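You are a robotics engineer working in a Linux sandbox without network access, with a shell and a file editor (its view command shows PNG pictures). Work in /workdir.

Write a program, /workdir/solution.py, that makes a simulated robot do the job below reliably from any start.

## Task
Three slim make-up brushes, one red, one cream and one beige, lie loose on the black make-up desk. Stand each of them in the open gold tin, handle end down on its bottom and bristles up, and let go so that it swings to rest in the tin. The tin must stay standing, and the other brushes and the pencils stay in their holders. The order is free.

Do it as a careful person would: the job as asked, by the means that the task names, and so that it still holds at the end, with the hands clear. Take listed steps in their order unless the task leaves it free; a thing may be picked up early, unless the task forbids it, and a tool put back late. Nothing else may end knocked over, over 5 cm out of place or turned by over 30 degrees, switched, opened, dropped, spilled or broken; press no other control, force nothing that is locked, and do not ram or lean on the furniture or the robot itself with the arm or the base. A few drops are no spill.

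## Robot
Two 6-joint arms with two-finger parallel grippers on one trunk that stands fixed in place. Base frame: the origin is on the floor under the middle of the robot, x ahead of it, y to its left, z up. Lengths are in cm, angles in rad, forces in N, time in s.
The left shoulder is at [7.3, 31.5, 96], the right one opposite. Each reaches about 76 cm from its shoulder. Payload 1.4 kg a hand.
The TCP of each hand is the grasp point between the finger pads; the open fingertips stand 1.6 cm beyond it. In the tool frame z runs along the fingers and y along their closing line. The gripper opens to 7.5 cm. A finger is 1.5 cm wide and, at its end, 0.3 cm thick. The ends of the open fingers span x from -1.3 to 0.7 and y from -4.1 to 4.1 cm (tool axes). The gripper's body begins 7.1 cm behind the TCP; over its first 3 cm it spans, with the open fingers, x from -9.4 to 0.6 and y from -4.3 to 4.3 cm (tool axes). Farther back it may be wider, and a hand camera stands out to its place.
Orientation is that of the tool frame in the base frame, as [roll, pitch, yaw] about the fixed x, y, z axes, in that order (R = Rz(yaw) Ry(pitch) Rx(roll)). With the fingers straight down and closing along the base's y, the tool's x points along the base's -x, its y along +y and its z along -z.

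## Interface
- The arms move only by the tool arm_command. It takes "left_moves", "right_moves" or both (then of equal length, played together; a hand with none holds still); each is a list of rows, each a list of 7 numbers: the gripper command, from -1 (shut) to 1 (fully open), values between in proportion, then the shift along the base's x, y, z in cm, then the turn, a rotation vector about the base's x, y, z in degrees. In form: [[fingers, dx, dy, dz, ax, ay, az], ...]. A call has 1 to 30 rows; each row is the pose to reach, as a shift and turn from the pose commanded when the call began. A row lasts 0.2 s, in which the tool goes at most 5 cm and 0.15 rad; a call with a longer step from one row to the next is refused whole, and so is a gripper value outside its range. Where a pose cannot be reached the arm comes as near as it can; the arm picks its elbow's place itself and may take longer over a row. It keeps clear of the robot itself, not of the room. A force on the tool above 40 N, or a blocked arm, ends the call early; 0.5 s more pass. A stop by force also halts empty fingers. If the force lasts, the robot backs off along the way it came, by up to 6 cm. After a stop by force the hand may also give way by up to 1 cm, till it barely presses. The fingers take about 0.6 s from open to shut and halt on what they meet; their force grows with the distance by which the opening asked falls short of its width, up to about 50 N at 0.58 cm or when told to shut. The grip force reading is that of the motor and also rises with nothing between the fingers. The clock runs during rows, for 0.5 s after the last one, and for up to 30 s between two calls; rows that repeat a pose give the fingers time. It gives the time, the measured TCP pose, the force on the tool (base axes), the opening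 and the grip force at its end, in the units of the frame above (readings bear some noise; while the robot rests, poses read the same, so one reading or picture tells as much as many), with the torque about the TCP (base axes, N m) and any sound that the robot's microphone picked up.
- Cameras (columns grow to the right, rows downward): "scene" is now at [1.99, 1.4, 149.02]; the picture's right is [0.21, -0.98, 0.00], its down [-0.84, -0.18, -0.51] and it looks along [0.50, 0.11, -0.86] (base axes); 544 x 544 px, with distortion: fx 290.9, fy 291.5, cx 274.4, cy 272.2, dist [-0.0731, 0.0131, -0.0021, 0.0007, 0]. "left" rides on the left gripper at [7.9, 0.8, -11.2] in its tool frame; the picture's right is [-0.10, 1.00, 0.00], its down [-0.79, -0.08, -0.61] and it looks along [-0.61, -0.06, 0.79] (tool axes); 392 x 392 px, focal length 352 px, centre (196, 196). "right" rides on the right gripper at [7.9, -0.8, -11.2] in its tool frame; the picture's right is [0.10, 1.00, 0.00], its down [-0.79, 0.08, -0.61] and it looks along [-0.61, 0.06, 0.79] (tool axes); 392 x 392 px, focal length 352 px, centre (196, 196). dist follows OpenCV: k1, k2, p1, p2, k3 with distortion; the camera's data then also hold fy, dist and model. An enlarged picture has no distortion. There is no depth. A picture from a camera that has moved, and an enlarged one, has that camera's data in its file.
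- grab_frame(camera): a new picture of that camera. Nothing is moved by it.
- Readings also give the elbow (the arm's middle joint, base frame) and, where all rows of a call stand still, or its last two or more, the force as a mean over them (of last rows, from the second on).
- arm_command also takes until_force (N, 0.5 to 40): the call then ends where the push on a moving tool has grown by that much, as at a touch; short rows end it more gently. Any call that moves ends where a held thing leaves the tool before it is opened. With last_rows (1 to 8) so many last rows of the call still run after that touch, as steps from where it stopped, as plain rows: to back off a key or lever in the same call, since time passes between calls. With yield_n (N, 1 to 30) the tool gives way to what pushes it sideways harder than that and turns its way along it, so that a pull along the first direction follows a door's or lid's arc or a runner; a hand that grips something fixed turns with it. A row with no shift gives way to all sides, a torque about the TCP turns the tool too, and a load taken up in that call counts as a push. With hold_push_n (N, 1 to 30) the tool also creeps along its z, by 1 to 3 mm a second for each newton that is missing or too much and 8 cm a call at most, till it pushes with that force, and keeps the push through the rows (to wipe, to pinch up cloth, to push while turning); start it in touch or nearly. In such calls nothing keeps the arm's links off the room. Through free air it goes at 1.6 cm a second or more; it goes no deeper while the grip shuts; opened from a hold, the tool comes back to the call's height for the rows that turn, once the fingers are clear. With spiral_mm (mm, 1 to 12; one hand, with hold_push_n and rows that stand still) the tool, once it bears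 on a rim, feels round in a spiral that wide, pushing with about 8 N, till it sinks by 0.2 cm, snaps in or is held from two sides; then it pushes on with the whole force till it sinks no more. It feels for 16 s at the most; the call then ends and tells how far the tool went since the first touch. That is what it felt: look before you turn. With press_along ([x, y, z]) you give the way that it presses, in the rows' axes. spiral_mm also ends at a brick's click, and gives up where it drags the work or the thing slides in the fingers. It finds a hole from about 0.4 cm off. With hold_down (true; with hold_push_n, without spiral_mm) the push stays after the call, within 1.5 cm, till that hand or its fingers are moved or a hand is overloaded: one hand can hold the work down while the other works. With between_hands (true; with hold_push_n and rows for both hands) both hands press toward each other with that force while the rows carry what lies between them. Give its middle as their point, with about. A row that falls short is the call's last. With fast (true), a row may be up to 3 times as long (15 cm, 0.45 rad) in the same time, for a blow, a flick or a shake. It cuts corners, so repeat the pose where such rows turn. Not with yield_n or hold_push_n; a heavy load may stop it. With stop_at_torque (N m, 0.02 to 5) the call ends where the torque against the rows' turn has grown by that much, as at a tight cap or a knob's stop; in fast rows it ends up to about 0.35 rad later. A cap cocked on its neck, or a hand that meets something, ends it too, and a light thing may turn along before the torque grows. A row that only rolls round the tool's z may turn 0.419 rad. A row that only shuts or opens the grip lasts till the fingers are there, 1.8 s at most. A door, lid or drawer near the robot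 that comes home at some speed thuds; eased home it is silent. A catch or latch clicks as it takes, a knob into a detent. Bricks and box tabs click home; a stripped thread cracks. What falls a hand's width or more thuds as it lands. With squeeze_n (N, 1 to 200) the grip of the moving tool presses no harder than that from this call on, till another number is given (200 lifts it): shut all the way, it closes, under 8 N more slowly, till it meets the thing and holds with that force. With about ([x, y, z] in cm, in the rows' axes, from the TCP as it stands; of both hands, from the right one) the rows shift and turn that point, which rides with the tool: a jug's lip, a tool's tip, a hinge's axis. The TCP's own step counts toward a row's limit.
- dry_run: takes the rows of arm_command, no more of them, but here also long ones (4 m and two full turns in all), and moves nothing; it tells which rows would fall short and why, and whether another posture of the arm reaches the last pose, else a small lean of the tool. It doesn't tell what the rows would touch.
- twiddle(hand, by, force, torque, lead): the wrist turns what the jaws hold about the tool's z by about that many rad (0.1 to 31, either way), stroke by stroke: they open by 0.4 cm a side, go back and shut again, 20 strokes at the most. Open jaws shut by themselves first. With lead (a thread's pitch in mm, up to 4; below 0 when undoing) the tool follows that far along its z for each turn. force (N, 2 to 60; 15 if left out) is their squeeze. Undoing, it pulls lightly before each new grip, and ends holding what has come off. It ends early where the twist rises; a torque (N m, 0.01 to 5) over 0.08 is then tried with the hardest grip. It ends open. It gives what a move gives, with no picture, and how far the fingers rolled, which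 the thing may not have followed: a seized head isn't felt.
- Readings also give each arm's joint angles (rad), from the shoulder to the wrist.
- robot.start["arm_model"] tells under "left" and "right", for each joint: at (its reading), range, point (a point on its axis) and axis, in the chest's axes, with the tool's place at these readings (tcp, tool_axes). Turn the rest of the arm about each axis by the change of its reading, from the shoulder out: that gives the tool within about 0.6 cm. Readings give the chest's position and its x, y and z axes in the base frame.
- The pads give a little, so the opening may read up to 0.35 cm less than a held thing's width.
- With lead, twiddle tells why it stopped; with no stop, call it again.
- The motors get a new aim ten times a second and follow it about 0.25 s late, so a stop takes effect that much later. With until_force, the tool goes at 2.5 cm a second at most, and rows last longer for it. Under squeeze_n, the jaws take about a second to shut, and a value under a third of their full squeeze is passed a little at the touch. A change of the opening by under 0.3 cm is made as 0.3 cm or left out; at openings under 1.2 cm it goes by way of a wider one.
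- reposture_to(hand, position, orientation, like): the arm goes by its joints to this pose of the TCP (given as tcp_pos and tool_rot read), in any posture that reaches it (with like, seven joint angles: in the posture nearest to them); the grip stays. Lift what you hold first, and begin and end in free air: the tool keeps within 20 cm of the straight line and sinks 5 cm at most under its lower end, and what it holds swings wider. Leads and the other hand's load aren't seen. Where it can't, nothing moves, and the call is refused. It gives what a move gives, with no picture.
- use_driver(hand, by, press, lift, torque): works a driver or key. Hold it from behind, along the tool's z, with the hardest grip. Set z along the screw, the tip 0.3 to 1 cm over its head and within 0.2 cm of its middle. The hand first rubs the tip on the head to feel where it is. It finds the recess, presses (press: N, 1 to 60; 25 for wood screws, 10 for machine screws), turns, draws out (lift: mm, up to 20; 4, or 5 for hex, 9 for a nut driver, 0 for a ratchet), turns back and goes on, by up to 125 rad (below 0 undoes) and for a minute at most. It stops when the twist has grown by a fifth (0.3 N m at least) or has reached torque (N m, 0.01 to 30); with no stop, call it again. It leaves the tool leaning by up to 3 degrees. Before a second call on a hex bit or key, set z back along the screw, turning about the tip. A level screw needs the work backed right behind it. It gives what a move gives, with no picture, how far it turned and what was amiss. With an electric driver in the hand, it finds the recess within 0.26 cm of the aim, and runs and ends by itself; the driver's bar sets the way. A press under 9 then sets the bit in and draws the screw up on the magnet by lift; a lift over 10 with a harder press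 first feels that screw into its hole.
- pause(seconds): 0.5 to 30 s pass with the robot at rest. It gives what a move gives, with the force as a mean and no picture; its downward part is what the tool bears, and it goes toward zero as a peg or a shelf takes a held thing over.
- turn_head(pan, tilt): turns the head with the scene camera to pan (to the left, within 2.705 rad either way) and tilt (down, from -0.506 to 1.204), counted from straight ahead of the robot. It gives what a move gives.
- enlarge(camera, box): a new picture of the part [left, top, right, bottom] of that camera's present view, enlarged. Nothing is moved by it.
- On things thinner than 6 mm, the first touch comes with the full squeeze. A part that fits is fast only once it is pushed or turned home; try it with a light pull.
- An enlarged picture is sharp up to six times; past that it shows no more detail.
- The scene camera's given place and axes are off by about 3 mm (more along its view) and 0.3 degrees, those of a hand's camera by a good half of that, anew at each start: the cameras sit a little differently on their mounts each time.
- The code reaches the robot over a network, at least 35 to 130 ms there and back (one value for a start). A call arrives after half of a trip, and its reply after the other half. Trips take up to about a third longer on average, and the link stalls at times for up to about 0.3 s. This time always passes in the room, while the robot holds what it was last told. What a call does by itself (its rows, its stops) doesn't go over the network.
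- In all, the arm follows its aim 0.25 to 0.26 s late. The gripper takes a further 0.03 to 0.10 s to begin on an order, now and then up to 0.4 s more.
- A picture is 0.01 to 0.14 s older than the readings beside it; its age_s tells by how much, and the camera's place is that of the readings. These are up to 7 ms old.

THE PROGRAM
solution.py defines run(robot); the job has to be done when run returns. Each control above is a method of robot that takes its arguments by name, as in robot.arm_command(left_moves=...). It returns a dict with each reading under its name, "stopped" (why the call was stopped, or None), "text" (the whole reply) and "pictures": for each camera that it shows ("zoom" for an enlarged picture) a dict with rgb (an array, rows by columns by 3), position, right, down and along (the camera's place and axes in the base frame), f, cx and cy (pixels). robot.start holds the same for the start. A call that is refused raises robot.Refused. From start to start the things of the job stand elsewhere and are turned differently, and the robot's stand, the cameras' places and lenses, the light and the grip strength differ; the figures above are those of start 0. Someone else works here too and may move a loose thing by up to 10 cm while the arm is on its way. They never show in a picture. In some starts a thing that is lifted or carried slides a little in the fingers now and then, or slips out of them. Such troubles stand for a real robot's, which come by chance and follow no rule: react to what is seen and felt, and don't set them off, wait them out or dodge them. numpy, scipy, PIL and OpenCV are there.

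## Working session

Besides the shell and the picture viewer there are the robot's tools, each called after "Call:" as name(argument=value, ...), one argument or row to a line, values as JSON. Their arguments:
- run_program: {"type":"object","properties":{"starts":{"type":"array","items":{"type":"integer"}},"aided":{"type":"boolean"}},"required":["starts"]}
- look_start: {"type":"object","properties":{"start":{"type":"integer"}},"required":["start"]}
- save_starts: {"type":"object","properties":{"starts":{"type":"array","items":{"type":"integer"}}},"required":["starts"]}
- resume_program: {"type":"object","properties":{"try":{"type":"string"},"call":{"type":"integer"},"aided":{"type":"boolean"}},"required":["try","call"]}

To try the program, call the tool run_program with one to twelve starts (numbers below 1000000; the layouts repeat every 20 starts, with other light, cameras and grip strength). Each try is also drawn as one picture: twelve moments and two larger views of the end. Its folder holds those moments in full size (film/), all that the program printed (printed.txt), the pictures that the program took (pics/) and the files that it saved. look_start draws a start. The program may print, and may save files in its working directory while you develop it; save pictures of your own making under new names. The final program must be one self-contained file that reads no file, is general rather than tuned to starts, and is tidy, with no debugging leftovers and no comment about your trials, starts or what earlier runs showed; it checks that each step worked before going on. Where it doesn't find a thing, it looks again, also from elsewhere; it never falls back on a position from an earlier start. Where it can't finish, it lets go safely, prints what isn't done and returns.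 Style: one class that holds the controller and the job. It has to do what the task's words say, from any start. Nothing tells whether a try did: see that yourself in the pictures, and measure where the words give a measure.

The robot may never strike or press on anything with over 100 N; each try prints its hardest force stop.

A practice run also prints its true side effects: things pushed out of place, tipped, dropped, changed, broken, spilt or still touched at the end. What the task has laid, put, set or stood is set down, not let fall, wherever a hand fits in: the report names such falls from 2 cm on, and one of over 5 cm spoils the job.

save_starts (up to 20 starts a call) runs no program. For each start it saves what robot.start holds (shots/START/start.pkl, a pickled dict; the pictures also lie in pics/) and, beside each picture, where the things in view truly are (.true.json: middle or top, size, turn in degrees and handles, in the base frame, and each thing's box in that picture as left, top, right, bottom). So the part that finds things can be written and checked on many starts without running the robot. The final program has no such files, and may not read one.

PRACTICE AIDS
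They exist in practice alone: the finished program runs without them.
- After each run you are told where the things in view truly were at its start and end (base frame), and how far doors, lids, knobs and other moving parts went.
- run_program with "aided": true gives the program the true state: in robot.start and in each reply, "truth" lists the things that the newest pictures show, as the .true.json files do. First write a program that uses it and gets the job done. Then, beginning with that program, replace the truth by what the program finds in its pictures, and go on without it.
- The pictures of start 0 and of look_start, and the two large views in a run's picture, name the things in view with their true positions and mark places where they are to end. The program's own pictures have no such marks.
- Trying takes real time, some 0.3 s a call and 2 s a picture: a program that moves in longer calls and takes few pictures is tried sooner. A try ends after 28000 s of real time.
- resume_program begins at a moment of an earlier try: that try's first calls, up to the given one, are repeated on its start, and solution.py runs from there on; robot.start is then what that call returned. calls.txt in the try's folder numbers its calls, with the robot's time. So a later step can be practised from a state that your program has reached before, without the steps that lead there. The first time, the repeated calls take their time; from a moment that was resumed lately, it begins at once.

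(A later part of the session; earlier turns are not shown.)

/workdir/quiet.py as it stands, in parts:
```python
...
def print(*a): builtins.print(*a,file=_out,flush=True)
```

```bash
cd /workdir && cat src/c_vision.py
```

```text
# ---------------------------------------------------------------- pictures

def make_view(picture):
    return SimpleNamespace(
        rgb=np.asarray(picture["rgb"], np.float32), eye=np.array(picture["position"], float),
        axes=np.array([picture["right"], picture["down"], picture["along"]], float),
        f=picture["f"], centre=np.array([picture["cx"], picture["cy"]]) - 0.5)


def realigned(view, seen, true):
    """The view, turned so that a landmark which it shows at one place is at its true one."""
    turn = Rotation.from_rotvec(cross(unit(seen - view.eye), unit(true - view.eye)))
    return SimpleNamespace(**{**vars(view), "axes": turn.apply(view.axes)})


def project(view, points):
    local = (np.asarray(points) - view.eye) @ view.axes.T
    return view.centre + view.f * local[..., :2] / np.maximum(local[..., 2:], 0.1)


def sample(view, points, image=None):
    """What the picture, or an image made from it, shows at a 2-D array of points."""
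    pixels = project(view, points).astype(np.float32)
    return cv2.remap(view.rgb if image is None else image, pixels, None, cv2.INTER_LINEAR,
                     borderMode=cv2.BORDER_REPLICATE)


def in_picture(view, points):
    pixels = project(view, points)
    return ((pixels > 0) & (pixels < np.array(view.rgb.shape[1::-1]) - 1)).all(-1)


def along_sight(eye, points, z):
    """Where the lines of sight through these points are at height z."""
    return eye + (points - eye) * (z - eye[2]) / (points[..., 2:] - eye[2])


def behind_tin(eye, points, tin, margin=0.4):
    """Whether these points fall within the tin's outline as seen from the eye."""
    hidden = np.zeros(points.shape[:-1], bool)
    for height in np.linspace(0, TIN_HEIGHT, 7):
        offset = along_sight(eye, points, DESK_Z + height) - tin
        hidden |= np.hypot(offset[..., 0], offset[..., 1]) < TIN_RADIUS + margin
    return hidden


def lightness(rgb):
    """Log brightness in red, where all three shafts stand out from the desk."""
    return np.log(rgb[..., 0] + 12)


def goldness(rgb):
    red, green, blue = np.moveaxis(cv2.GaussianBlur(rgb, (0, 0), 1.0), -1, 0)
    yellow = (np.minimum(red, green) - blue) / (red + 25)
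    return np.clip(yellow / 0.36, 0, 1)


def tin_outline(eye, tin, margin):
    """Offsets from the tin's foot to points that far outside its outline."""
    away = level(tin - eye)
    side = cross(UP, away)
    arc = np.linspace(0.25, np.pi - 0.25, 9)[:, None]
    heights = np.linspace(0.5, TIN_HEIGHT - 0.5, 9)[:, None] * UP
    wide, deep = TIN_RADIUS + margin, TIN_RADIUS + 1.3 * margin
    return np.vstack([wide * np.cos(arc) * side - deep * np.sin(arc) * away,
                      wide * np.cos(arc) * side + deep * np.sin(arc) * away + TIN_HEIGHT * UP,
                      heights + wide * side, heights - wide * side])


def find_tin(view, low=AREA_LOW, high=AREA_HIGH):
    """The foot of the upright tin within these bounds, or None, by its gold outline."""
    gold = goldness(view.rgb)
    feature = gold + 0.4 * lightness(view.rgb)
    tin = np.append((low + high) / 2, DESK_Z)
    for step, margin in ((0.6, 1.0), (0.2, 0.5), (0.06, 0.25)):
        places = grid(low, high, step, DESK_Z).reshape(-1, 1, 3)
        inner = places + tin_outline(view.eye, tin, -margin)
        outer = places + tin_outline(view.eye, tin, margin)
        edge = np.tanh(np.maximum(sample(view, inner, feature) - sample(view, outer, feature), 0)
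                       / 0.6)
        body = sample(view, places + tin_outline(view.eye, tin, -1.0), gold)
        edge *= in_picture(view, outer)
        score = edge.mean(1) * np.minimum(np.percentile(body, 35, axis=1) / 0.7, 1)
        tin = places[score.argmax(), 0]
        low, high = tin[:2] - 3 * step, tin[:2] + 3 * step
    find_tin.score = score.max()  # DEV
    return tin if score.max() > 0.5 else None


def count_standing(view, tin):
    """How many brushes rise from the tin, by the width that they cover just beyond its rim."""
    away, step = level(tin - view.eye), np.radians(0.5)
    angles = np.arange(-1.75, 1.75, step)[:, None]
    arc = np.cos(angles) * away + np.sin(angles) * cross(UP, away)
    radii = TIN_RADIUS + np.linspace(0.35, 0.75, 5)
    light = lightness(sample(view, tin + TIN_HEIGHT * UP + radii[:, None, None] * arc))
    covered = (light > np.percentile(light, 35) + 0.75).sum(1) * radii * step
    return round(np.median(covered) / (2 * BRUSH_RADIUS))


def strip(view, origin, way, side, stations, offsets):
    """Points and colours of a band along a line: offsets by rows, stations by columns."""
    points = origin + stations[None, :, None] * way + offsets[:, None, None] * side
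    return points, sample(view, points)


def ridge(light, step):
    """How far each point of a strip outshines the ground on both sides, and that ground."""
    smooth = ndimage.uniform_filter1d(light, round(0.4 / step) | 1, axis=0, mode="nearest")
    rows = np.arange(len(light))
    ground = np.max([np.median([smooth[np.clip(rows + sign * round(gap / step), 0, rows[-1])]
                                for gap in (0.85, 1.1, 1.35)], 0) for sign in (-1, 1)], 0)
    return smooth - ground, ground


def trim_ends(lit, hidden, red, step):
    """Cut a bar at the steepest edge near each visible end, which leaves out the bristles."""
    slope = ndimage.gaussian_filter1d(red, 0.12 / step, order=1)
    cut_off = ndimage.binary_dilation(hidden, np.ones(11))
    first, last = np.flatnonzero(lit)[[0, -1]]
    reach = round(2.1 / step)
    lit = lit.copy()
    if not cut_off[first]:
        lit[:first + slope[first:first + reach].argmax()] = False
    if not cut_off[last]:
        lit[last + 1 - slope[last:last - reach:-1].argmin():] = False
    return lit


def trace_shaft(view, a, b, normal=UP, slack=1.0, tin=None):
    """Follow the slim bright bar near the segment a-b, in the plane with this normal.

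    Gives its two ends in the same order, whether each was seen to end there, and its colour
    and width from one to the other; or None.
    """
    step = 0.05
    middle, way, half = (a + b) / 2, unit(b - a), norm(b - a) / 2
    side = unit(cross(normal, way))
    stations = np.arange(-half, half, 0.2)
    offsets = np.arange(-slack - 1.5, slack + 1.5, step)
    points, colours = strip(view, middle, way, side, stations, offsets)
    response = np.clip(ridge(lightness(colours), step)[0], 0, 1.5) * in_picture(view, points)
    rows = np.flatnonzero(abs(offsets) <= slack)
    lines = np.array(list(product(rows, rows)))
    crossed = np.round(np.linspace(lines[:, 0], lines[:, 1], len(stations), axis=1)).astype(int)
    first, last = offsets[lines[response[crossed, np.arange(len(stations))].sum(1).argmax()]]
    a, b = a + first * side, b + last * side

    stations, offsets = np.arange(-20, 20, step), np.arange(-32, 33) * step
    core, near = abs(offsets) < 0.22, abs(offsets) < 0.8
    for _ in range(3):
        middle, way, half = (a + b) / 2, unit(b - a), norm(b - a) / 2
        side = unit(cross(normal, way))
        points, colours = strip(view, middle, way, side, stations, offsets)
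        contrast, ground = (x[len(offsets) // 2] for x in ridge(lightness(colours), step))
        line = points[len(offsets) // 2]
        hidden = ~in_picture(view, line)
        if tin is not None:
            hidden |= behind_tin(view.eye, line, tin)
        seed = (abs(stations) < half) & ~hidden & (contrast > 0.3)
        if seed.sum() * step < 3:
            return None
        lit = (ndimage.uniform_filter1d(contrast, 3)
               > np.clip(0.45 * np.median(contrast[seed]), 0.3, 0.6)) & ~hidden
        runs = ndimage.label(ndimage.binary_closing(lit | hidden, np.ones(9)))[0]
        if not (seed & lit).any():
            return None
        lit &= runs == np.bincount(runs[seed & lit]).argmax()
        if lit.sum() * step < 4.5:
            return None
        lit = trim_ends(lit, hidden, colours[core, :, 0].mean(0), step)
        red = colours[near][:, lit, 0]
        halfway = (np.percentile(red, 80, axis=0) + np.exp(ground[lit]) - 12) / 2
        cover = np.clip((red - halfway) / (0.4 * halfway + 1) + 0.5, 1e-3, 1)
        fit = np.polyfit(stations[lit], offsets[near] @ cover / cover.sum(0), 1)
        a, b = (middle + s * way + np.polyval(fit, s) * side for s in stations[lit][[0, -1]])
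    cut = ndimage.binary_dilation(hidden, np.ones(11))[lit][[0, -1]]
    return SimpleNamespace(
        ends=[a, b], seen=~cut, length=norm(b - a), contrast=np.median(contrast[lit]),
        stations=stations[lit] - stations[lit][0], widths=cover.sum(0) * step,
        colours=colours[core][:, lit].mean(0))


def ferrule_evidence(shaft, from_end):
    """How much an end looks like the ferrule: a change of colour, and no taper."""
    end = (from_end > 0.4) & (from_end < FERRULE - 0.5)
    next_to_it = (from_end > FERRULE + 0.5) & (from_end < FERRULE + 2)
    if not (end.any() and next_to_it.any()):
        return 0.0
    tone = np.log(shaft.colours + 12)
    change = np.median(tone[end], 0) - np.median(tone[next_to_it], 0)
    girth = np.median(shaft.widths[next_to_it]) / np.percentile(shaft.widths, 85)
    return min(norm(change - change.mean()), 0.3) + 2 * girth


def as_brush(shaft):
    """The lying brush that a traced bar is, or None if it has another size or colour."""
    if shaft is None or not shaft.seen.any():
        return None
    red, green, blue = np.median(shaft.colours, 0)
    if not (0.55 < np.median(shaft.widths) < 1.35 and shaft.contrast > 0.5
            and red > 0.8 * max(green, blue)
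            and (11.5 if shaft.seen.all() else 5) < shaft.length < SHAFT + BRISTLES + 1):
        return None
    a, b = shaft.ends
    if not shaft.seen.all():
        a, b = (a, a + SHAFT * unit(b - a)) if shaft.seen[0] else (b + SHAFT * unit(a - b), b)
    evidence = (ferrule_evidence(shaft, shaft.stations[-1] - shaft.stations)
                - ferrule_evidence(shaft, shaft.stations))
    butt, neck = (a, b) if evidence > 0 else (b, a)
    return SimpleNamespace(butt=butt, neck=neck, way=unit(butt - neck),
                           evidence=evidence, shaft=shaft,  # DEV
                           sure=bool(shaft.seen.all() and abs(evidence) > 0.15
                                     and shaft.length > SHAFT - 1.3))


def find_butt(view, butt, top):
    """Where an upright brush that is expected along butt-top rests on the desk, or None."""
    sight, way = unit(butt - view.eye), unit(top - butt)
    shaft = trace_shaft(view, butt, top, unit(sight - (sight @ way) * way), slack=2.5)
    find_butt.shaft = shaft  # DEV
    if (shaft is None or not shaft.seen[0] or norm(shaft.ends[0] - butt) > 6
            or unit(shaft.ends[1] - shaft.ends[0]) @ way < 0.96
            or not 0.5 < np.median(shaft.widths) < 1.3):
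        return None
    return along_sight(view.eye, shaft.ends[0], DESK_Z) + BUTT_RADIUS * level(sight)


def grip_profile(view, pose, hold):
    """Changes of brightness along the part of a held brush that lies between the fingers."""
    _, colours = strip(view, carried(pose, PINCH), -pose[1] @ hold.way, pose[1][:, 1],
                       np.arange(0, SHAFT + 1.4 - hold.along, PROFILE_STEP),
                       np.linspace(-0.25, 0.25, 9))
    return ndimage.gaussian_filter1d(lightness(colours.mean(0)), 3, order=1, mode="nearest")


def profile_shift(before, after):
    """How far the brush has moved along the hand's picture between two such profiles."""
    return (np.correlate(after, before, "full").argmax() - len(before) + 1) * PROFILE_STEP


def behind_sheaf(eye, points, tin, lean):
    """Whether these points are seen where the brushes that stand in the tin show."""
    hidden = np.zeros(points.shape[:-1], bool)
    if lean is not None:
        for height, out, radius in ((10, 1.5, 3.5), (13, 3, 4.5), (16, 4, 5.5)):
            middle = tin + height * UP + out * lean
            hidden |= norm(along_sight(eye, points, middle[2]) - middle, axis=-1) < radius
    return hidden


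def find_brushes(view, tin, lean):
    """The brushes that lie on the desk in this picture."""
    points = grid(AREA_LOW, AREA_HIGH, MAP_STEP, DESK_Z + BRUSH_RADIUS)
    light = cv2.GaussianBlur(lightness(sample(view, points)), (0, 0), 1.0)
    slim = cv2.morphologyEx(light, cv2.MORPH_TOPHAT, disc(1.8)) > 0.45
    slim &= in_picture(view, points) & ~behind_tin(view.eye, points, tin)
    slim &= ~behind_sheaf(view.eye, points, tin, lean)
    lines = cv2.HoughLinesP(slim.astype(np.uint8), 1, np.pi / 180, 25,
                            minLineLength=4.5 / MAP_STEP, maxLineGap=2)
    seeds = [] if lines is None else [(points[r0, c0], points[r1, c1])
                                      for c0, r0, c1, r1 in lines[:, 0]]
    traced, brushes = [], []
    for a, b in sorted(seeds, key=lambda seed: -norm(seed[0] - seed[1])):
        if any(segment_distance(np.array([a, b]), *ends).max() < 1.0 for ends in traced):
            continue
        shaft = trace_shaft(view, a, b, slack=0.6, tin=tin)
        if shaft is None or any(segment_distance(np.array(shaft.ends), *ends).max() < 1.0
                                for ends in traced):
            continue
        traced.append(shaft.ends)
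        brush = as_brush(shaft)
        if brush and on_bare_desk(view, brush):
            brushes.append(brush)
    return brushes


def edginess(colours):
    """Strength of sharp edges in a picture of the desk's plane at the scale of the maps."""
    tone = np.log(colours + 12)
    fine, coarse = (cv2.GaussianBlur(tone, (0, 0), sigma) for sigma in (1.0, 2.5))
    return abs(fine - coarse).max(-1)


def on_bare_desk(view, brush):
    """Whether the ground beside a bar is mostly the dark, plain desk top."""
    offsets = np.arange(-3.3, 3.31, MAP_STEP)
    _, colours = strip(view, brush.neck, brush.way, cross(UP, brush.way),
                       np.arange(0, SHAFT, MAP_STEP), offsets)
    light = lightness(colours)
    bare = (edginess(colours) < 0.06) & (light < np.median(light[abs(offsets) < 0.25]) - 0.4)
    sides = [bare[sign * offsets > 1.7].mean() for sign in (-1, 1)]
    brush.sides = sides  # DEV
    return max(sides) > 0.6 and min(sides) > (0.25 if brush.sure else 0.75)


def map_clutter(view, tin, lying, lean):
    """Maps of where the picture shows no bare desk, and of how tall things there may be."""
    points = grid(AREA_LOW, AREA_HIGH, MAP_STEP, DESK_Z)
    colours = sample(view, points)
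    known = behind_tin(view.eye, points, tin, 1.3) | behind_sheaf(view.eye, points, tin, lean)
    for brush in lying:
        known |= segment_distance(points, brush.butt, brush.neck - BRISTLES * brush.way) < 2.2
    light = np.log(colours.max(-1) + 12)
    busy = (edginess(colours) > 0.17) | (light > np.median(light) + 0.8)
    busy = cv2.morphologyEx((busy & ~known).astype(np.uint8), cv2.MORPH_CLOSE, disc(6.5))
    busy = cv2.morphologyEx(busy, cv2.MORPH_OPEN, disc(1.8))
    # The black side of a holder shows only as a dim patch below what it holds.
    dim = cv2.GaussianBlur(light, (0, 0), 3) < np.median(light) - 0.35
    dim &= norm(points - tin, axis=-1) > 2 * TIN_RADIUS
    above = [read_map(busy, along_sight(view.eye, points + z * UP, DESK_Z)) for z in (1, 3, 5)]
    busy |= np.any(above, 0) & dim
    busy = (cv2.dilate(busy, disc(0.8)) > 0) & ~known
    # What shows across the near side of the map lies below the desk's front edge.
    front = np.flatnonzero(busy[:len(busy) // 4].mean(1) > 0.35).max(initial=0)
    front += round(2.5 / MAP_STEP)
    heights, standing = np.zeros(busy.shape, np.float32), busy.copy()
    busy[:front], standing[:front] = True, False
    for height in np.arange(1.5, TALLEST + 0.1, 1.5):
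        heights[standing] = height
        standing &= read_map(busy, along_sight(view.eye, points + height * UP, DESK_Z))
    return busy, heights
```

```bash
cd /workdir && cat src/f_job.py
```

```text
# ---------------------------------------------------------------- controller and job

class BrushTidier:
    """Drives the robot through the job. A step that did not work raises RuntimeError."""

    def __init__(self, robot):
        self.robot = robot
        self.readings = robot.start
        self.arms = [make_arm(robot.start, hand) for hand in ("left", "right")]
        for arm in self.arms:
            arm.aim = self.pose(arm)
        self.head = None
        self.scene = None
        self.heading = bearing(0.0)
        self.pickup = None
        self.misses = []
        self.stood = 0

    # ---- moving

    def pose(self, arm):
        return (np.array(self.readings[arm.hand + "_tcp_pos"]),
                Rotation.from_euler("xyz", self.readings[arm.hand + "_tool_rot"]).as_matrix())

    def has_brush(self, arm):
        return 0.35 < self.readings[arm.hand + "_width"] < 1.35

    def check_grip(self, arm):
        if self.readings[arm.hand + "_width"] < arm.held_width - 0.07:
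            raise RuntimeError("the brush is slipping from the fingertips")

    def follow(self, arm, path, stride=3.5):
        """Play a finely divided path, at most stride cm to a row."""
        stops = [arm.aim]
        for pose, later in zip(path, path[1:]):
            if (norm(later[0] - stops[-1][0]) > stride
                    or norm(turn_between(stops[-1][1], later[1])) > 0.13):
                stops.append(pose)
        stops.append(path[-1])
        fingers = 2 * arm.opening / FULL_OPENING - 1
        for first in range(1, len(stops), 30):
            part = stops[first:first + 30]
            rows = np.array([[fingers, *(position - arm.aim[0]),
                              *np.degrees(turn_between(arm.aim[1], axes))]
                             for position, axes in part])
            self.readings = self.robot.arm_command(**{arm.hand + "_moves": rows.tolist()})
            stopped = self.readings["stopped"]
            fell_short = stopped or "out of reach" in self.readings["text"]
            arm.aim = self.pose(arm) if fell_short else part[-1]
            if stopped:
                raise RuntimeError(stopped)
            if arm.held_width and not self.has_brush(arm):
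                raise RuntimeError("the brush slipped out of the fingers")

    def move(self, arm, goal, stride=3.5):
        self.follow(arm, straight(arm.aim, goal, 41)[1:], stride)

    def travel(self, arm, goal, hold=None):
        """Go to a pose, clear of the things on the desk."""
        spheres = hand_spheres(max(arm.opening, 2 * BRUSH_RADIUS))
        if hold:
            spheres = np.vstack([spheres, brush_spheres(hold)])
        path = plan_path(arm, self.scene, goal, spheres)
        if path is None:
            raise RuntimeError("there is no clear path for the hand")
        self.follow(arm, path)

    def lower(self, arm, goal, point, step=0.5):
        """Go down to a pose by steps; True if this point of the tool is halted on the way.

        Friction swamps the force readings, so a touch is told by the tool staying behind.
        """
        start = arm.aim[0]
        count = max(round(norm(goal[0] - start) / step), 1)
        height = carried(self.pose(arm), point)[2]
        for position in np.linspace(start, goal[0], count + 1)[1:]:
            self.move(arm, (position, goal[1]), stride=0.7 * step)
            before, height = height, carried(self.pose(arm), point)[2]
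            if before - height < 0.4 * step and height - carried(arm.aim, point)[2] > 1.15:
                return True
        return False

    def set_fingers(self, arm, opening):
        arm.opening, arm.held_width = opening, None
        self.move(arm, arm.aim)

    def let_go(self, arm):
        self.set_fingers(arm, max(arm.opening, RELEASE_OPENING))
        self.move(arm, shifted(arm.aim, 1.5 * UP - 7.5 * arm.aim[1][:, 2]), stride=2.0)

    def park(self, arm):
        goal = PARK[arm.hand], FINGERS_DOWN
        if self.scene is None:
            self.move(arm, goal)
        elif norm(arm.aim[0] - goal[0]) > 1:
            self.travel(arm, goal)

    # ---- looking

    def face(self, point):
        sight = point - np.array(self.robot.start["pictures"]["scene"]["position"])
        self.readings = self.robot.turn_head(
            pan=float(np.arctan2(sight[1], sight[0])),
            tilt=float(min(np.arctan2(-sight[2], norm(sight[:2])), 1.15)))
        self.head = make_view(self.robot.grab_frame(camera="scene")["pictures"]["scene"])

    def look(self, point, zoom):
        """An enlarged picture from the head, centred on this point."""
        size = len(self.head.rgb)
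        half = size / zoom / 2
        centre = np.clip(project(self.head, point), half, size - half)
        box = np.concatenate([centre - half, centre + half]).tolist()
        return make_view(self.robot.enlarge(camera="scene", box=box)["pictures"]["zoom"])

    def look_from_hand(self, arm):
        view = make_view(self.robot.grab_frame(camera=arm.hand)["pictures"][arm.hand])
        view.rgb = view.rgb[:HAND_VIEW_ROWS]
        return view

    def other_views(self, focus):
        """Further pictures: closer ones of all the desk, then one of this point from each hand."""
        for shares in product((0.28, 0.72), (0.22, 0.5, 0.78)):
            point = np.append(AREA_LOW + shares * (AREA_HIGH - AREA_LOW), DESK_Z)
            self.face(point)
            view = self.look(point, 3.8)
            self.face(AREA_MIDDLE)
            yield view
        for arm in self.arms:
            arm.opening = FULL_OPENING
            self.move(arm, lookout_pose(arm, focus))
            view = self.look_from_hand(arm)
            self.park(arm)
            yield view

    def look_at_tin(self, near):
        """The tin's place, or None, and the close picture that it is taken from."""
        view = self.look(near + 5 * UP, 4.5)
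        return find_tin(view, near[:2] - 12, near[:2] + 12), view

    def tin_stayed(self):
        """Whether the tin is seen where it was; if it stands elsewhere, its place is noted."""
        before = self.scene.tin
        tin, _ = self.look_at_tin(before)
        if tin is None:
            return False
        self.scene.tin = tin
        return norm(tin - before) < 0.7

    def seek_tin(self, overview):
        """Where the tin stands, and how many brushes are in it."""
        for view in chain([overview], self.other_views(AREA_MIDDLE)):
            near = find_tin(view)
            if near is not None:
                tin, close_up = self.look_at_tin(near)
                if tin is not None:
                    return tin, count_standing(close_up, tin)
        raise RuntimeError("no upright gold tin is to be seen")

    def survey(self):
        """With the arms out of the way, find the tin, what is in it and what still lies about."""
        for arm in self.arms:
            self.park(arm)
        overview = self.look(AREA_MIDDLE, 2.3)
        tin, standing = self.seek_tin(overview)
        # In the tin, one brush may hide another.
        self.stood = min(max(self.stood, standing), standing + 1)
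        lean = self.heading if self.stood else None
        for view in chain([overview], self.other_views(tin + 4 * level(tin - overview.eye))):
            seen = find_tin(view, tin[:2] - 6, tin[:2] + 6)
            lying = find_brushes(view if seen is None else realigned(view, seen, tin), tin, lean)
            self.scene = make_scene(overview, tin, lying, lean, self.misses)
            if lying or standing >= BRUSHES:
                break
        self.stood = max(min(self.stood, BRUSHES - len(lying)), 0)
        if not lying and self.stood < BRUSHES:
            raise RuntimeError("no further brush is to be seen on the desk")

    def refind(self, arm, brush, slack):
        """The brush as the hand's camera sees it, which takes out the error of the arm."""
        shaft = trace_shaft(self.look_from_hand(arm), brush.neck, brush.butt, slack=slack + 0.5)
        if shaft is None:
            raise RuntimeError("the brush is not under the hand")
        neck, butt = shaft.ends
        way, length = unit(butt - neck), norm(brush.butt - brush.neck)
        lengthwise = min(np.array([neck - brush.neck, butt - brush.butt])[shaft.seen] @ way,
                         key=abs, default=0.0)
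        butt = neck + ((brush.butt - neck) @ way + np.clip(lengthwise, -slack, slack)) * way
        if (segment_distance(butt - length / 2 * way, brush.neck, brush.butt) > slack
                or abs(lengthwise) > FERRULE + 0.8 * slack or way @ brush.way < 0.98):
            raise RuntimeError("the brush does not lie where it was seen")
        return SimpleNamespace(butt=butt, neck=butt - length * way, way=way)

    def look_at_grip(self, arm, hold):
        return grip_profile(self.look_from_hand(arm), self.pose(arm), hold)

    # ---- the steps of the job

    def pick(self, brush, grasp):
        arm, hold = grasp.arm, grasp.hold

        def above(height):
            return shifted(lying_pose(hold, brush.butt, brush.way), height * UP)

        self.scene = without(self.scene, brush)
        self.misses.append(grasp)
        arm.opening = grasp.opening
        self.travel(arm, above(HOVER))
        brush = self.refind(arm, brush, 2.5)
        self.move(arm, above(2.5))
        brush = self.refind(arm, brush, 1.0)
        self.move(arm, above(0.6), stride=1.0)
        if not self.lower(arm, above(-3.5), PINCH):
            raise RuntimeError("the fingers did not meet the desk")
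        self.refind(arm, brush, 1.0)
        # A hand that is not quite level rests on one fingertip: let it settle as they draw in.
        self.set_fingers(arm, 4 * BRUSH_RADIUS - 0.3)
        self.move(arm, shifted(arm.aim, -0.5 * UP))
        self.set_fingers(arm, 0.0)
        if not self.has_brush(arm):
            raise RuntimeError("the fingers did not close on a brush")
        arm.held_width = self.readings[arm.hand + "_width"]
        self.pickup = hold, above(0)
        self.move(arm, above(4.5), stride=1.5)
        self.check_grip(arm)

    def lay(self, arm, hold, pose):
        self.travel(arm, shifted(pose, 4.5 * UP), hold)
        self.move(arm, shifted(pose, 1.0 * UP), stride=1.5)
        if not self.lower(arm, shifted(pose, -3.5 * UP), PINCH):
            raise RuntimeError("the brush did not meet the desk")
        self.let_go(arm)

    def gauge(self, arm, hold, ahead, spot):
        """Rest the upright brush on the desk, where the head sees exactly where its butt is.

        Gives how far the butt is from where the arm's readings put it (None if it is not seen),
        and how the brush sits between the fingers meanwhile.
        """
        pose = standing_pose(hold, spot, ahead)
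        self.travel(arm, shifted(pose, 6 * UP), hold)
        self.check_grip(arm)
        self.move(arm, shifted(pose, 3 * UP), stride=1.0)
        if not self.lower(arm, shifted(pose, -5 * UP), hold.butt):
            raise RuntimeError("the brush's butt did not meet the desk")
        butt, top = carried(self.pose(arm), hold.butt - np.outer([0, 7], hold.way))
        view, grip = self.look(butt + 3 * UP, 6), self.look_at_grip(arm, hold)
        self.move(arm, standing_pose(hold, butt + OVER_RIM * UP, ahead), stride=2.5)
        seen = find_butt(view, butt, top)
        return None if seen is None else seen - butt, grip

    def insert(self, arm, hold, ahead, error, grip, footing):
        """Lower the butt to the tin's floor; if that fails, draw the brush out again."""
        foot = footing[0] * ahead + footing[1] * cross(UP, ahead)

        def at(offset):
            return standing_pose(hold, self.scene.tin + offset - error, ahead)

        def on_course():
            slide = profile_shift(grip, self.look_at_grip(arm, hold))
            return self.tin_stayed() and abs(slide) < 0.16

        self.move(arm, at(0.4 * foot + OVER_RIM * UP), stride=2.0)
        top, seated = arm.aim[0][2], False
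        mouth = 0.4 * foot + (TIN_HEIGHT - 2.2) * UP
        try:
            if on_course() and not self.lower(arm, at(mouth), hold.butt, 0.8) and on_course():
                if not self.lower(arm, at(foot + 4 * UP), hold.butt, 0.8):
                    self.lower(arm, at(foot - 1.5 * UP), hold.butt, 0.6)
                self.tin_stayed()
                offset = carried(self.pose(arm), hold.butt) + error - self.scene.tin
                seated = offset[2] < TIN_FLOOR + 0.8 and norm(offset[:2]) < TIN_RADIUS
        finally:
            if self.has_brush(arm) and not seated:
                self.move(arm, shifted(arm.aim, (top - arm.aim[0][2]) * UP), stride=1.5)
        return seated

    def stand(self, arm, hold):
        """Stand the held brush in the tin and let go of it."""
        blind_spots, insertions = [], 0
        for _ in range(6):
            ahead = plan_heading(arm, self.scene, hold)
            if ahead is None:
                raise RuntimeError("the tin is out of reach")
            spot = next(spot for spot in plan_spots(arm, self.scene, hold, ahead)
                        if all(norm(spot - blind) > 4 for blind in blind_spots[-3:]))
            error, grip = self.gauge(arm, hold, ahead, spot)
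            if error is None:
                blind_spots.append(spot)
                self.tin_stayed()
            elif norm(error) > 5.5:
                raise RuntimeError("the brush has shifted too far in the fingers")
            elif not -2.0 < error @ ahead < 1.0:
                # The brush has pivoted between the fingers and would not lean as it should.
                hold = make_hold(hold.along, hold.tilt + np.degrees(error @ ahead / hold.along))
            elif self.insert(arm, hold, ahead, error, grip,
                             FOOTINGS[(self.stood + insertions // 2) % len(FOOTINGS)]):
                self.stood += 1
                self.heading = ahead
                self.let_go(arm)
                return
            else:
                insertions += 1
        raise RuntimeError("the brush did not get down to the tin's floor")

    def advance(self):
        """Stand one brush in the tin or, if none lies handily for that, lay one where it does."""
        if not self.stood:
            self.arms.sort(key=lambda arm: norm(arm.points[0] - self.scene.tin))
        lying = sorted(self.scene.lying, key=lambda brush: brush.neck[0])
        for least in (1.6, 0.9, 0.2):
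            for brush in lying:
                scene = without(self.scene, brush)
                grasp = plan_grasps(self.arms[:1], scene, brush, upright_holds())[0]
                if brush.sure and grasp.ease > least:
                    self.pick(brush, grasp)
                    self.stand(grasp.arm, grasp.hold)
                    return
            for brush in lying:
                shift = plan_shift(self.arms, without(self.scene, brush), brush, least)
                if shift:
                    grasp, pose = shift
                    self.pick(brush, grasp)
                    self.lay(grasp.arm, grasp.hold, pose)
                    return
        raise RuntimeError("no hand can get at the remaining brushes")

    def recover(self):
        """Lay a held brush back where it came from, and draw the hands away."""
        for arm in self.arms:
            if arm.held_width:
                self.readings = self.robot.pause(seconds=1.0)
            if arm.held_width and self.has_brush(arm):
                self.lay(arm, *self.pickup)
            elif norm(arm.aim[0] - PARK[arm.hand]) > 1:
                self.let_go(arm)

    def tidy(self):
        self.face(AREA_MIDDLE)
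        setbacks, unsettled = [], False
        for _ in range(ROUNDS):
            try:
                if unsettled:
                    self.recover()
                    unsettled = False
                self.survey()
                if self.stood == BRUSHES:
                    print("All three brushes stand in the tin.")
                    return
                self.advance()
                setbacks.clear()
                self.misses.clear()
            except (RuntimeError, self.robot.Refused) as setback:
                print(f"Setback: {setback}.")
                setbacks.append(setback)
                unsettled = True
                if len(setbacks) == PATIENCE:
                    break
        self.give_up()

    def give_up(self):
        with suppress(RuntimeError, self.robot.Refused):
            self.recover()
        for arm in self.arms:
            with suppress(RuntimeError, self.robot.Refused):
                if arm.held_width:
                    drop = DESK_Z - arm.aim[0][2]
                    self.lower(arm, shifted(arm.aim, drop * UP), PINCH)
                    self.let_go(arm)
                self.park(arm)
        print(f"Not done: only {self.stood} of {BRUSHES} brushes are known to stand in the tin.")


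def run(robot):
    BrushTidier(robot).tidy()
```

```bash
cd /workdir && python - <<'E'
import cv2, numpy as np, glob
d='runs/016_start1014/pics/'
names=['016_zoom','019_left','022_left','030_left','038_left','041_left','049_left','057_left','061_zoom','065_left','067_left','075_left']
ims=[]
for n in names:
    im=cv2.resize(cv2.imread(d+n+'.png'),(392,392))
    cv2.putText(im,n,(4,16),0,0.5,(0,255,0),1)
    ims.append(im)
cv2.imwrite('my/m1014.png',np.vstack([np.hstack(ims[i:i+4]) for i in (0,4,8)]))
print(sorted(glob.glob('runs/016_start1015/film/*')))
print(sorted(glob.glob('runs/016_start1015/pics/*.png'))[-14:])
E
```

```text
['runs/016_start1015/film/00_0s.png', 'runs/016_start1015/film/01_21s.png', 'runs/016_start1015/film/02_38s.png', 'runs/016_start1015/film/03_64s.png', 'runs/016_start1015/film/04_89s.png', 'runs/016_start1015/film/05_107s.png', 'runs/016_start1015/film/06_139s.png', 'runs/016_start1015/film/07_167s.png', 'runs/016_start1015/film/08_197s.png', 'runs/016_start1015/film/09_204s.png', 'runs/016_start1015/film/10_209s.png', 'runs/016_start1015/film/11_224s.png']
['runs/016_start1015/pics/221_scene.png', 'runs/016_start1015/pics/222_zoom.png', 'runs/016_start1015/pics/224_scene.png', 'runs/016_start1015/pics/226_scene.png', 'runs/016_start1015/pics/227_zoom.png', 'runs/016_start1015/pics/229_scene.png', 'runs/016_start1015/pics/231_scene.png', 'runs/016_start1015/pics/232_zoom.png', 'runs/016_start1015/pics/234_scene.png', 'runs/016_start1015/pics/236_scene.png', 'runs/016_start1015/pics/237_zoom.png', 'runs/016_start1015/pics/239_scene.png', 'runs/016_start1015/pics/241_left.png', 'runs/016_start1015/pics/244_right.png']
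```

View /workdir/my/m1014.png

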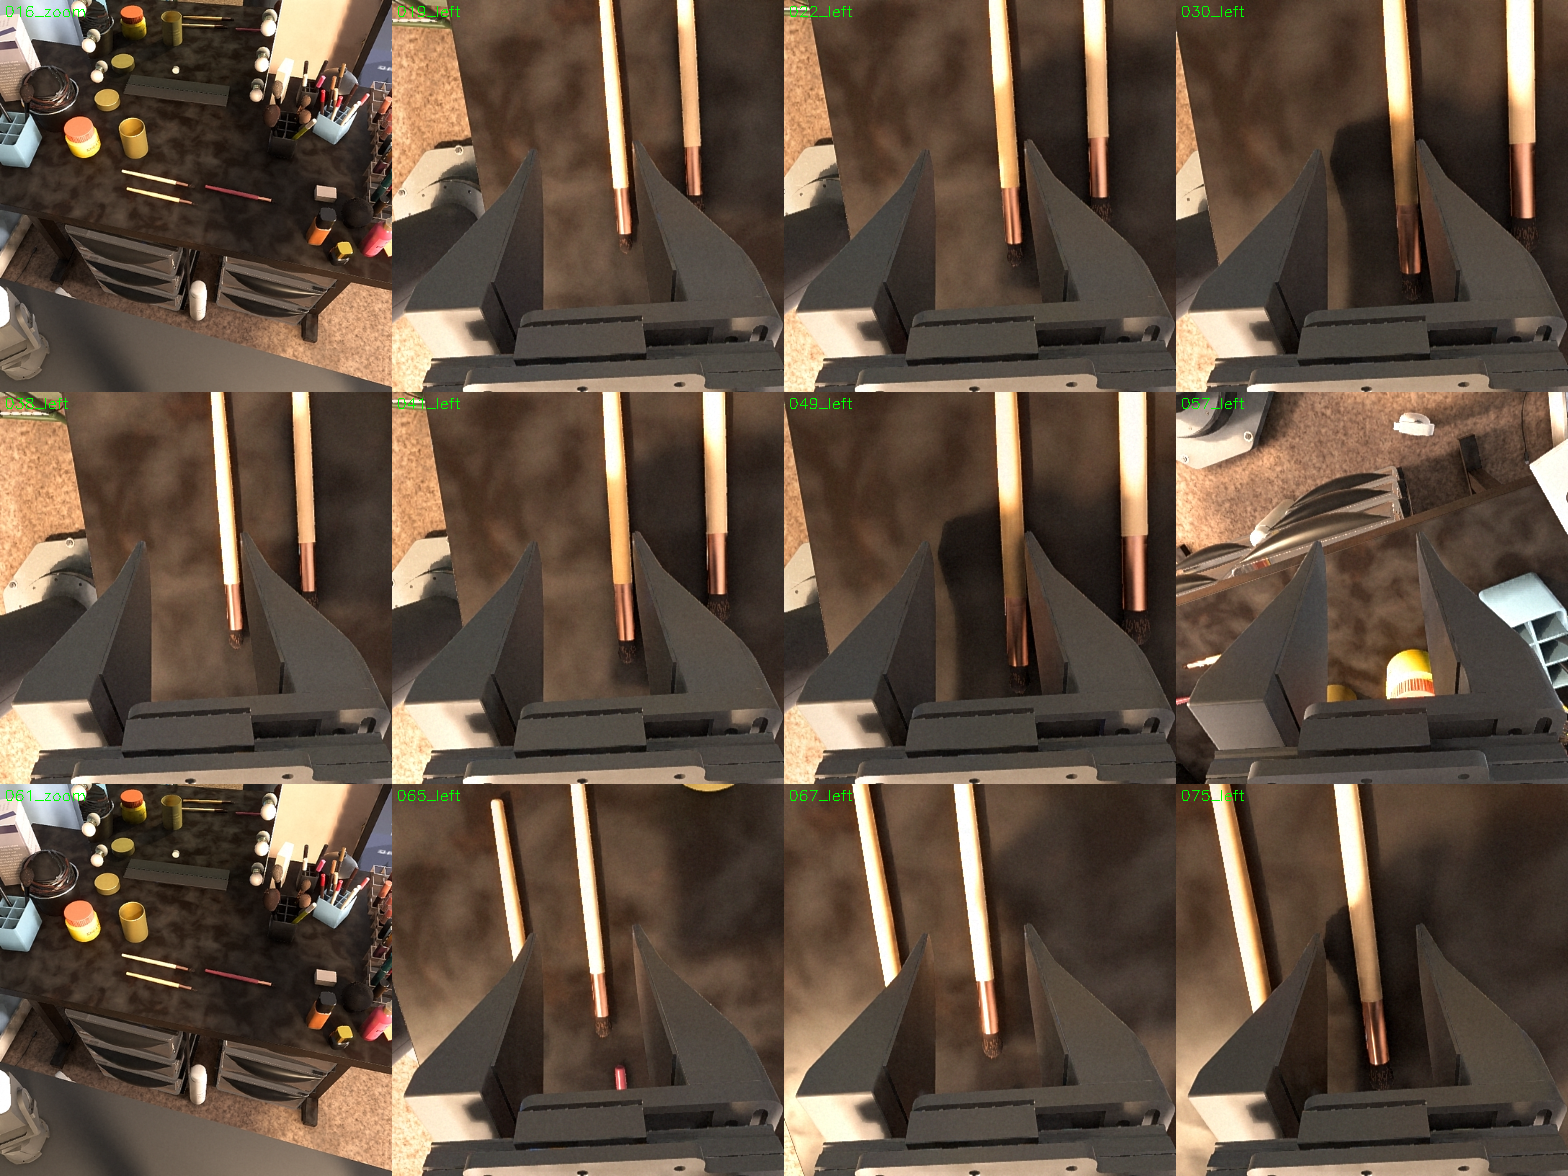

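View /workdir/runs/016_start1015/film.png

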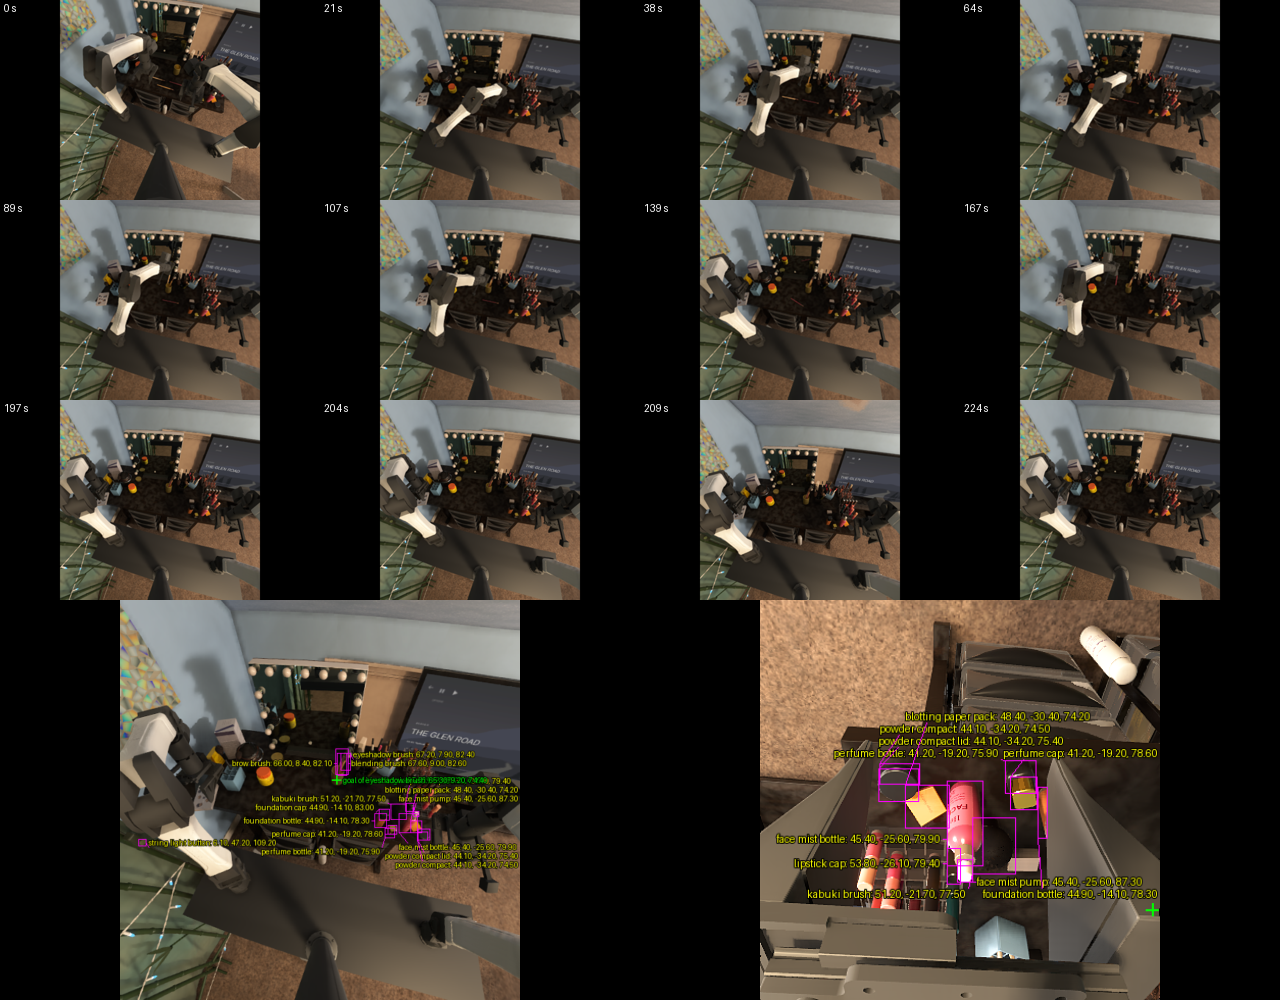

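```bash
cd /workdir && cat src/a_head.py src/d_arm.py
```

```text
"""Stand the three loose make-up brushes in the open gold tin, bristles up.

Lengths are in cm and, unless said otherwise, in the robot's base frame. A brush's "shaft" is
its handle with the metal ferrule; the dark bristles hardly show against the desk.
"""
from collections import Counter
from contextlib import suppress
from itertools import chain, islice, product
from types import SimpleNamespace

import cv2
import numpy as np
from numpy.linalg import norm
from scipy import ndimage
from scipy.spatial.transform import Rotation

UP = np.array([0.0, 0.0, 1.0])

DESK_Z = 74.0
BRUSHES = 3
BRUSH_RADIUS = 0.5
BUTT_RADIUS = 0.3
SHAFT = 16.1
FERRULE = 3.0
BRISTLES = 1.6
TIN_RADIUS = 3.1
TIN_HEIGHT = 8.2
TIN_FLOOR = 0.4
TALLEST = 21.0

# The part of the desk's plane that the arms can work in.
AREA_LOW = np.array([24.0, -24.0])
AREA_HIGH = np.array([78.0, 54.0])
AREA_MIDDLE = np.array([49.0, 14.0, DESK_Z])
MAP_STEP = 0.15
PROFILE_STEP = 0.025

FULL_OPENING = 7.5
OPENINGS = (4.0, 2.6)
RELEASE_OPENING = 2.6
PINCH = np.array([-0.4, 0.0, 1.05])  # where the fingertips hold a brush, in the tool's frame
HAND_VIEW_ROWS = 300  # below these rows a hand's camera sees only its gripper
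PARK = {"left": np.array([25.0, 50.0, 101.0]), "right": np.array([24.0, -28.0, 100.0])}
FINGERS_DOWN = np.diag([-1.0, 1.0, -1.0])
HOVER = 7.0
OVER_RIM = TIN_HEIGHT + 2.5
LEAN = 9.0  # degrees; a brush that is let go then swings away from the hand
AMPLE = 3.0

# Where butts go on the tin's floor, in turn: ahead of its middle, and to the left of it.
FOOTINGS = ((-1.1, 0.0), (-0.9, 1.2), (-0.9, -1.2))
ROUNDS = 20
PATIENCE = 6  # setbacks in a row before giving up


# ---------------------------------------------------------------- arms
# A pose is a pair: the TCP's position, and the tool's axes as the columns of a matrix.

def make_arm(start, hand):
    model, chest = start["arm_model"][hand], np.array(start["chest position"])
    moving = [0, 1, 3, 4, 5, 6]
    points = np.array(model["point"])[moving] + chest
    axes = np.array([unit(model["axis"][i]) for i in moving])
    return SimpleNamespace(
        hand=hand, at=np.array(model["at"])[moving], limits=np.array(model["range"])[moving],
        points=points, axes=axes, tcp=np.array(model["tcp"]) + chest,
        tool=Rotation.from_matrix(np.array(model["tool_axes"]).T).as_matrix(),
        wrist=points[5] + axes[5] * ((points[4] - points[5]) @ axes[5]),
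        aim=None, opening=FULL_OPENING, held_width=None)


def pose_of(arm, joints):
    position, tool = arm.tcp, arm.tool
    for point, axis, angle in zip(arm.points[::-1], arm.axes[::-1], (joints - arm.at)[::-1]):
        turn = spin(axis, angle)
        position, tool = point + turn @ (position - point), turn @ tool
    return position, tool


def joints_for(arm, pose):
    """Joint angles for a pose, and how much farther the arm could stretch from there."""
    axes, points, hinge = arm.axes, arm.points, arm.axes[1]
    turn = pose[1] @ arm.tool.T
    wrist = pose[0] + turn @ (arm.wrist - arm.tcp)
    swivel = angle_about(axes[0], arm.wrist - points[0], wrist - points[0])
    back = spin(axes[0], -swivel)
    wrist, turn = points[0] + back @ (wrist - points[0]), back @ turn
    pitch = angle_about(hinge, axes[5], turn @ axes[5])
    pitched = spin(hinge, pitch)
    yaw = angle_about(axes[4], axes[5], pitched.T @ turn @ axes[5])
    roll = angle_about(axes[5], axes[4], spin(axes[4], -yaw) @ pitched.T @ turn @ axes[4])
    links = np.array([points[2] - points[1], points[3] - points[2],
                      wrist - pitched @ (arm.wrist - points[3]) - points[1]])
    upper, fore, span = links - np.outer(links @ hinge, hinge)
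    bend = (span @ span - upper @ upper - fore @ fore) / (2 * norm(upper) * norm(fore))
    elbow = np.arccos(np.clip(bend, -1, 1)) - angle_about(hinge, upper, fore)
    shoulder = angle_about(hinge, upper + spin(hinge, elbow) @ fore, span)
    joints = arm.at + [swivel, shoulder, elbow, pitch - shoulder - elbow, yaw, roll]
    return (joints + np.pi) % (2 * np.pi) - np.pi, norm(upper) + norm(fore) - norm(span)


def joint_room(arm, pose):
    """About how many cm the hand has left before a joint's limit or a stretched elbow."""
    joints, spare = joints_for(arm, pose)
    to_limit = min((joints - arm.limits[:, 0]).min(), (arm.limits[:, 1] - joints).min())
    return min(12 * to_limit, 0.7 * spare)


def tool_axes(x, z):
    return np.column_stack([x, cross(z, x), z])


def shifted(pose, shift):
    return pose[0] + shift, pose[1]


def straight(start, goal, count):
    """So many poses, evenly from one pose to another."""
    shares = np.linspace(0, 1, count)[:, None]
    turns = Rotation.from_rotvec(shares * turn_between(start[1], goal[1])).as_matrix()
    return list(zip(start[0] + shares * (goal[0] - start[0]), turns @ start[1]))


def carried(pose, points):
    """Where points that are given in the tool's frame lie at this pose."""
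    return pose[0] + points @ pose[1].T


def hand_spheres(opening):
    """Rows of x, y, z and radius that cover the gripper and its camera, in the tool's frame."""
    spheres = [(-4.4, 0, -11.5, 3.2), (-4.4, 0, -16.6, 3.4), (-8.3, 0, -10, 1.6),
               (8.5, 0, -12, 2.2), (3, 0, -12, 1)]
    for sign in (-1, 1):
        pad = sign * opening / 2
        spheres += [(-0.4, pad + sign * 0.1, 0.6, 0.5), (-1.4, sign * 1.9, -8.6, 2.0)]
        spheres += [(x, pad + sign * 0.6, -3, 0.7) for x in (-4.2, -2, 0.2)]
        for x in (-8.7, -5.7, -2.7, 0.3):
            spheres += [(x, pad + sign * 2, -6, 0.5), (x, sign * 3.9, -8.2, 0.5)]
    return np.array(spheres)


def brush_spheres(hold):
    centres = hold.butt - np.linspace(0, SHAFT + 1, 8)[:, None] * hold.way
    return np.column_stack([centres, np.full(len(centres), BRUSH_RADIUS)])


def make_hold(along, tilt, facing=1, roll=0):
    """A brush in the tool's frame, pinched that far from its butt.

    The fingers tilt toward the butt, which lies on the camera's side of the hand (facing 1) or
    on the other; on the desk, the hand is rolled about the brush. Angles are in degrees.
    """
    way = np.array([facing * np.cos(np.radians(tilt)), 0, np.sin(np.radians(tilt))])
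    return SimpleNamespace(butt=PINCH + along * way, way=way, along=along, tilt=tilt,
                           facing=facing, roll=roll)


def lying_pose(hold, butt, way):
    """The pose at which the held brush lies on the desk with its butt here."""
    cos, sin = np.cos(np.radians(hold.tilt)), np.sin(np.radians(hold.tilt))
    up = spin(way, np.radians(hold.roll)) @ UP
    axes = tool_axes(hold.facing * (cos * way + sin * up), sin * way - cos * up)
    return butt - axes @ hold.butt, axes


def standing_pose(hold, butt, ahead):
    """The pose at which it stands on its butt here, leaning a little away from the hand."""
    cos, sin = np.cos(np.radians(hold.tilt + LEAN)), np.sin(np.radians(hold.tilt + LEAN))
    axes = tool_axes(-cos * UP - sin * ahead, cos * ahead - sin * UP)
    return butt - axes @ hold.butt, axes



def lookout_pose(arm, point):
    """A pose high over the desk from which the hand's camera sees this point past the fingers."""
    foot = np.append(arm.points[0][:2], DESK_Z)
    ahead = level(point - foot)
    side = cross(UP, ahead)
    position = foot + min(norm(point - foot) - 14, 35) * ahead + (TALLEST + 8) * UP
    fingers = spin(side, 0.3) @ unit(point - position)
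    return position, tool_axes(cross(side, fingers), fingers)
```

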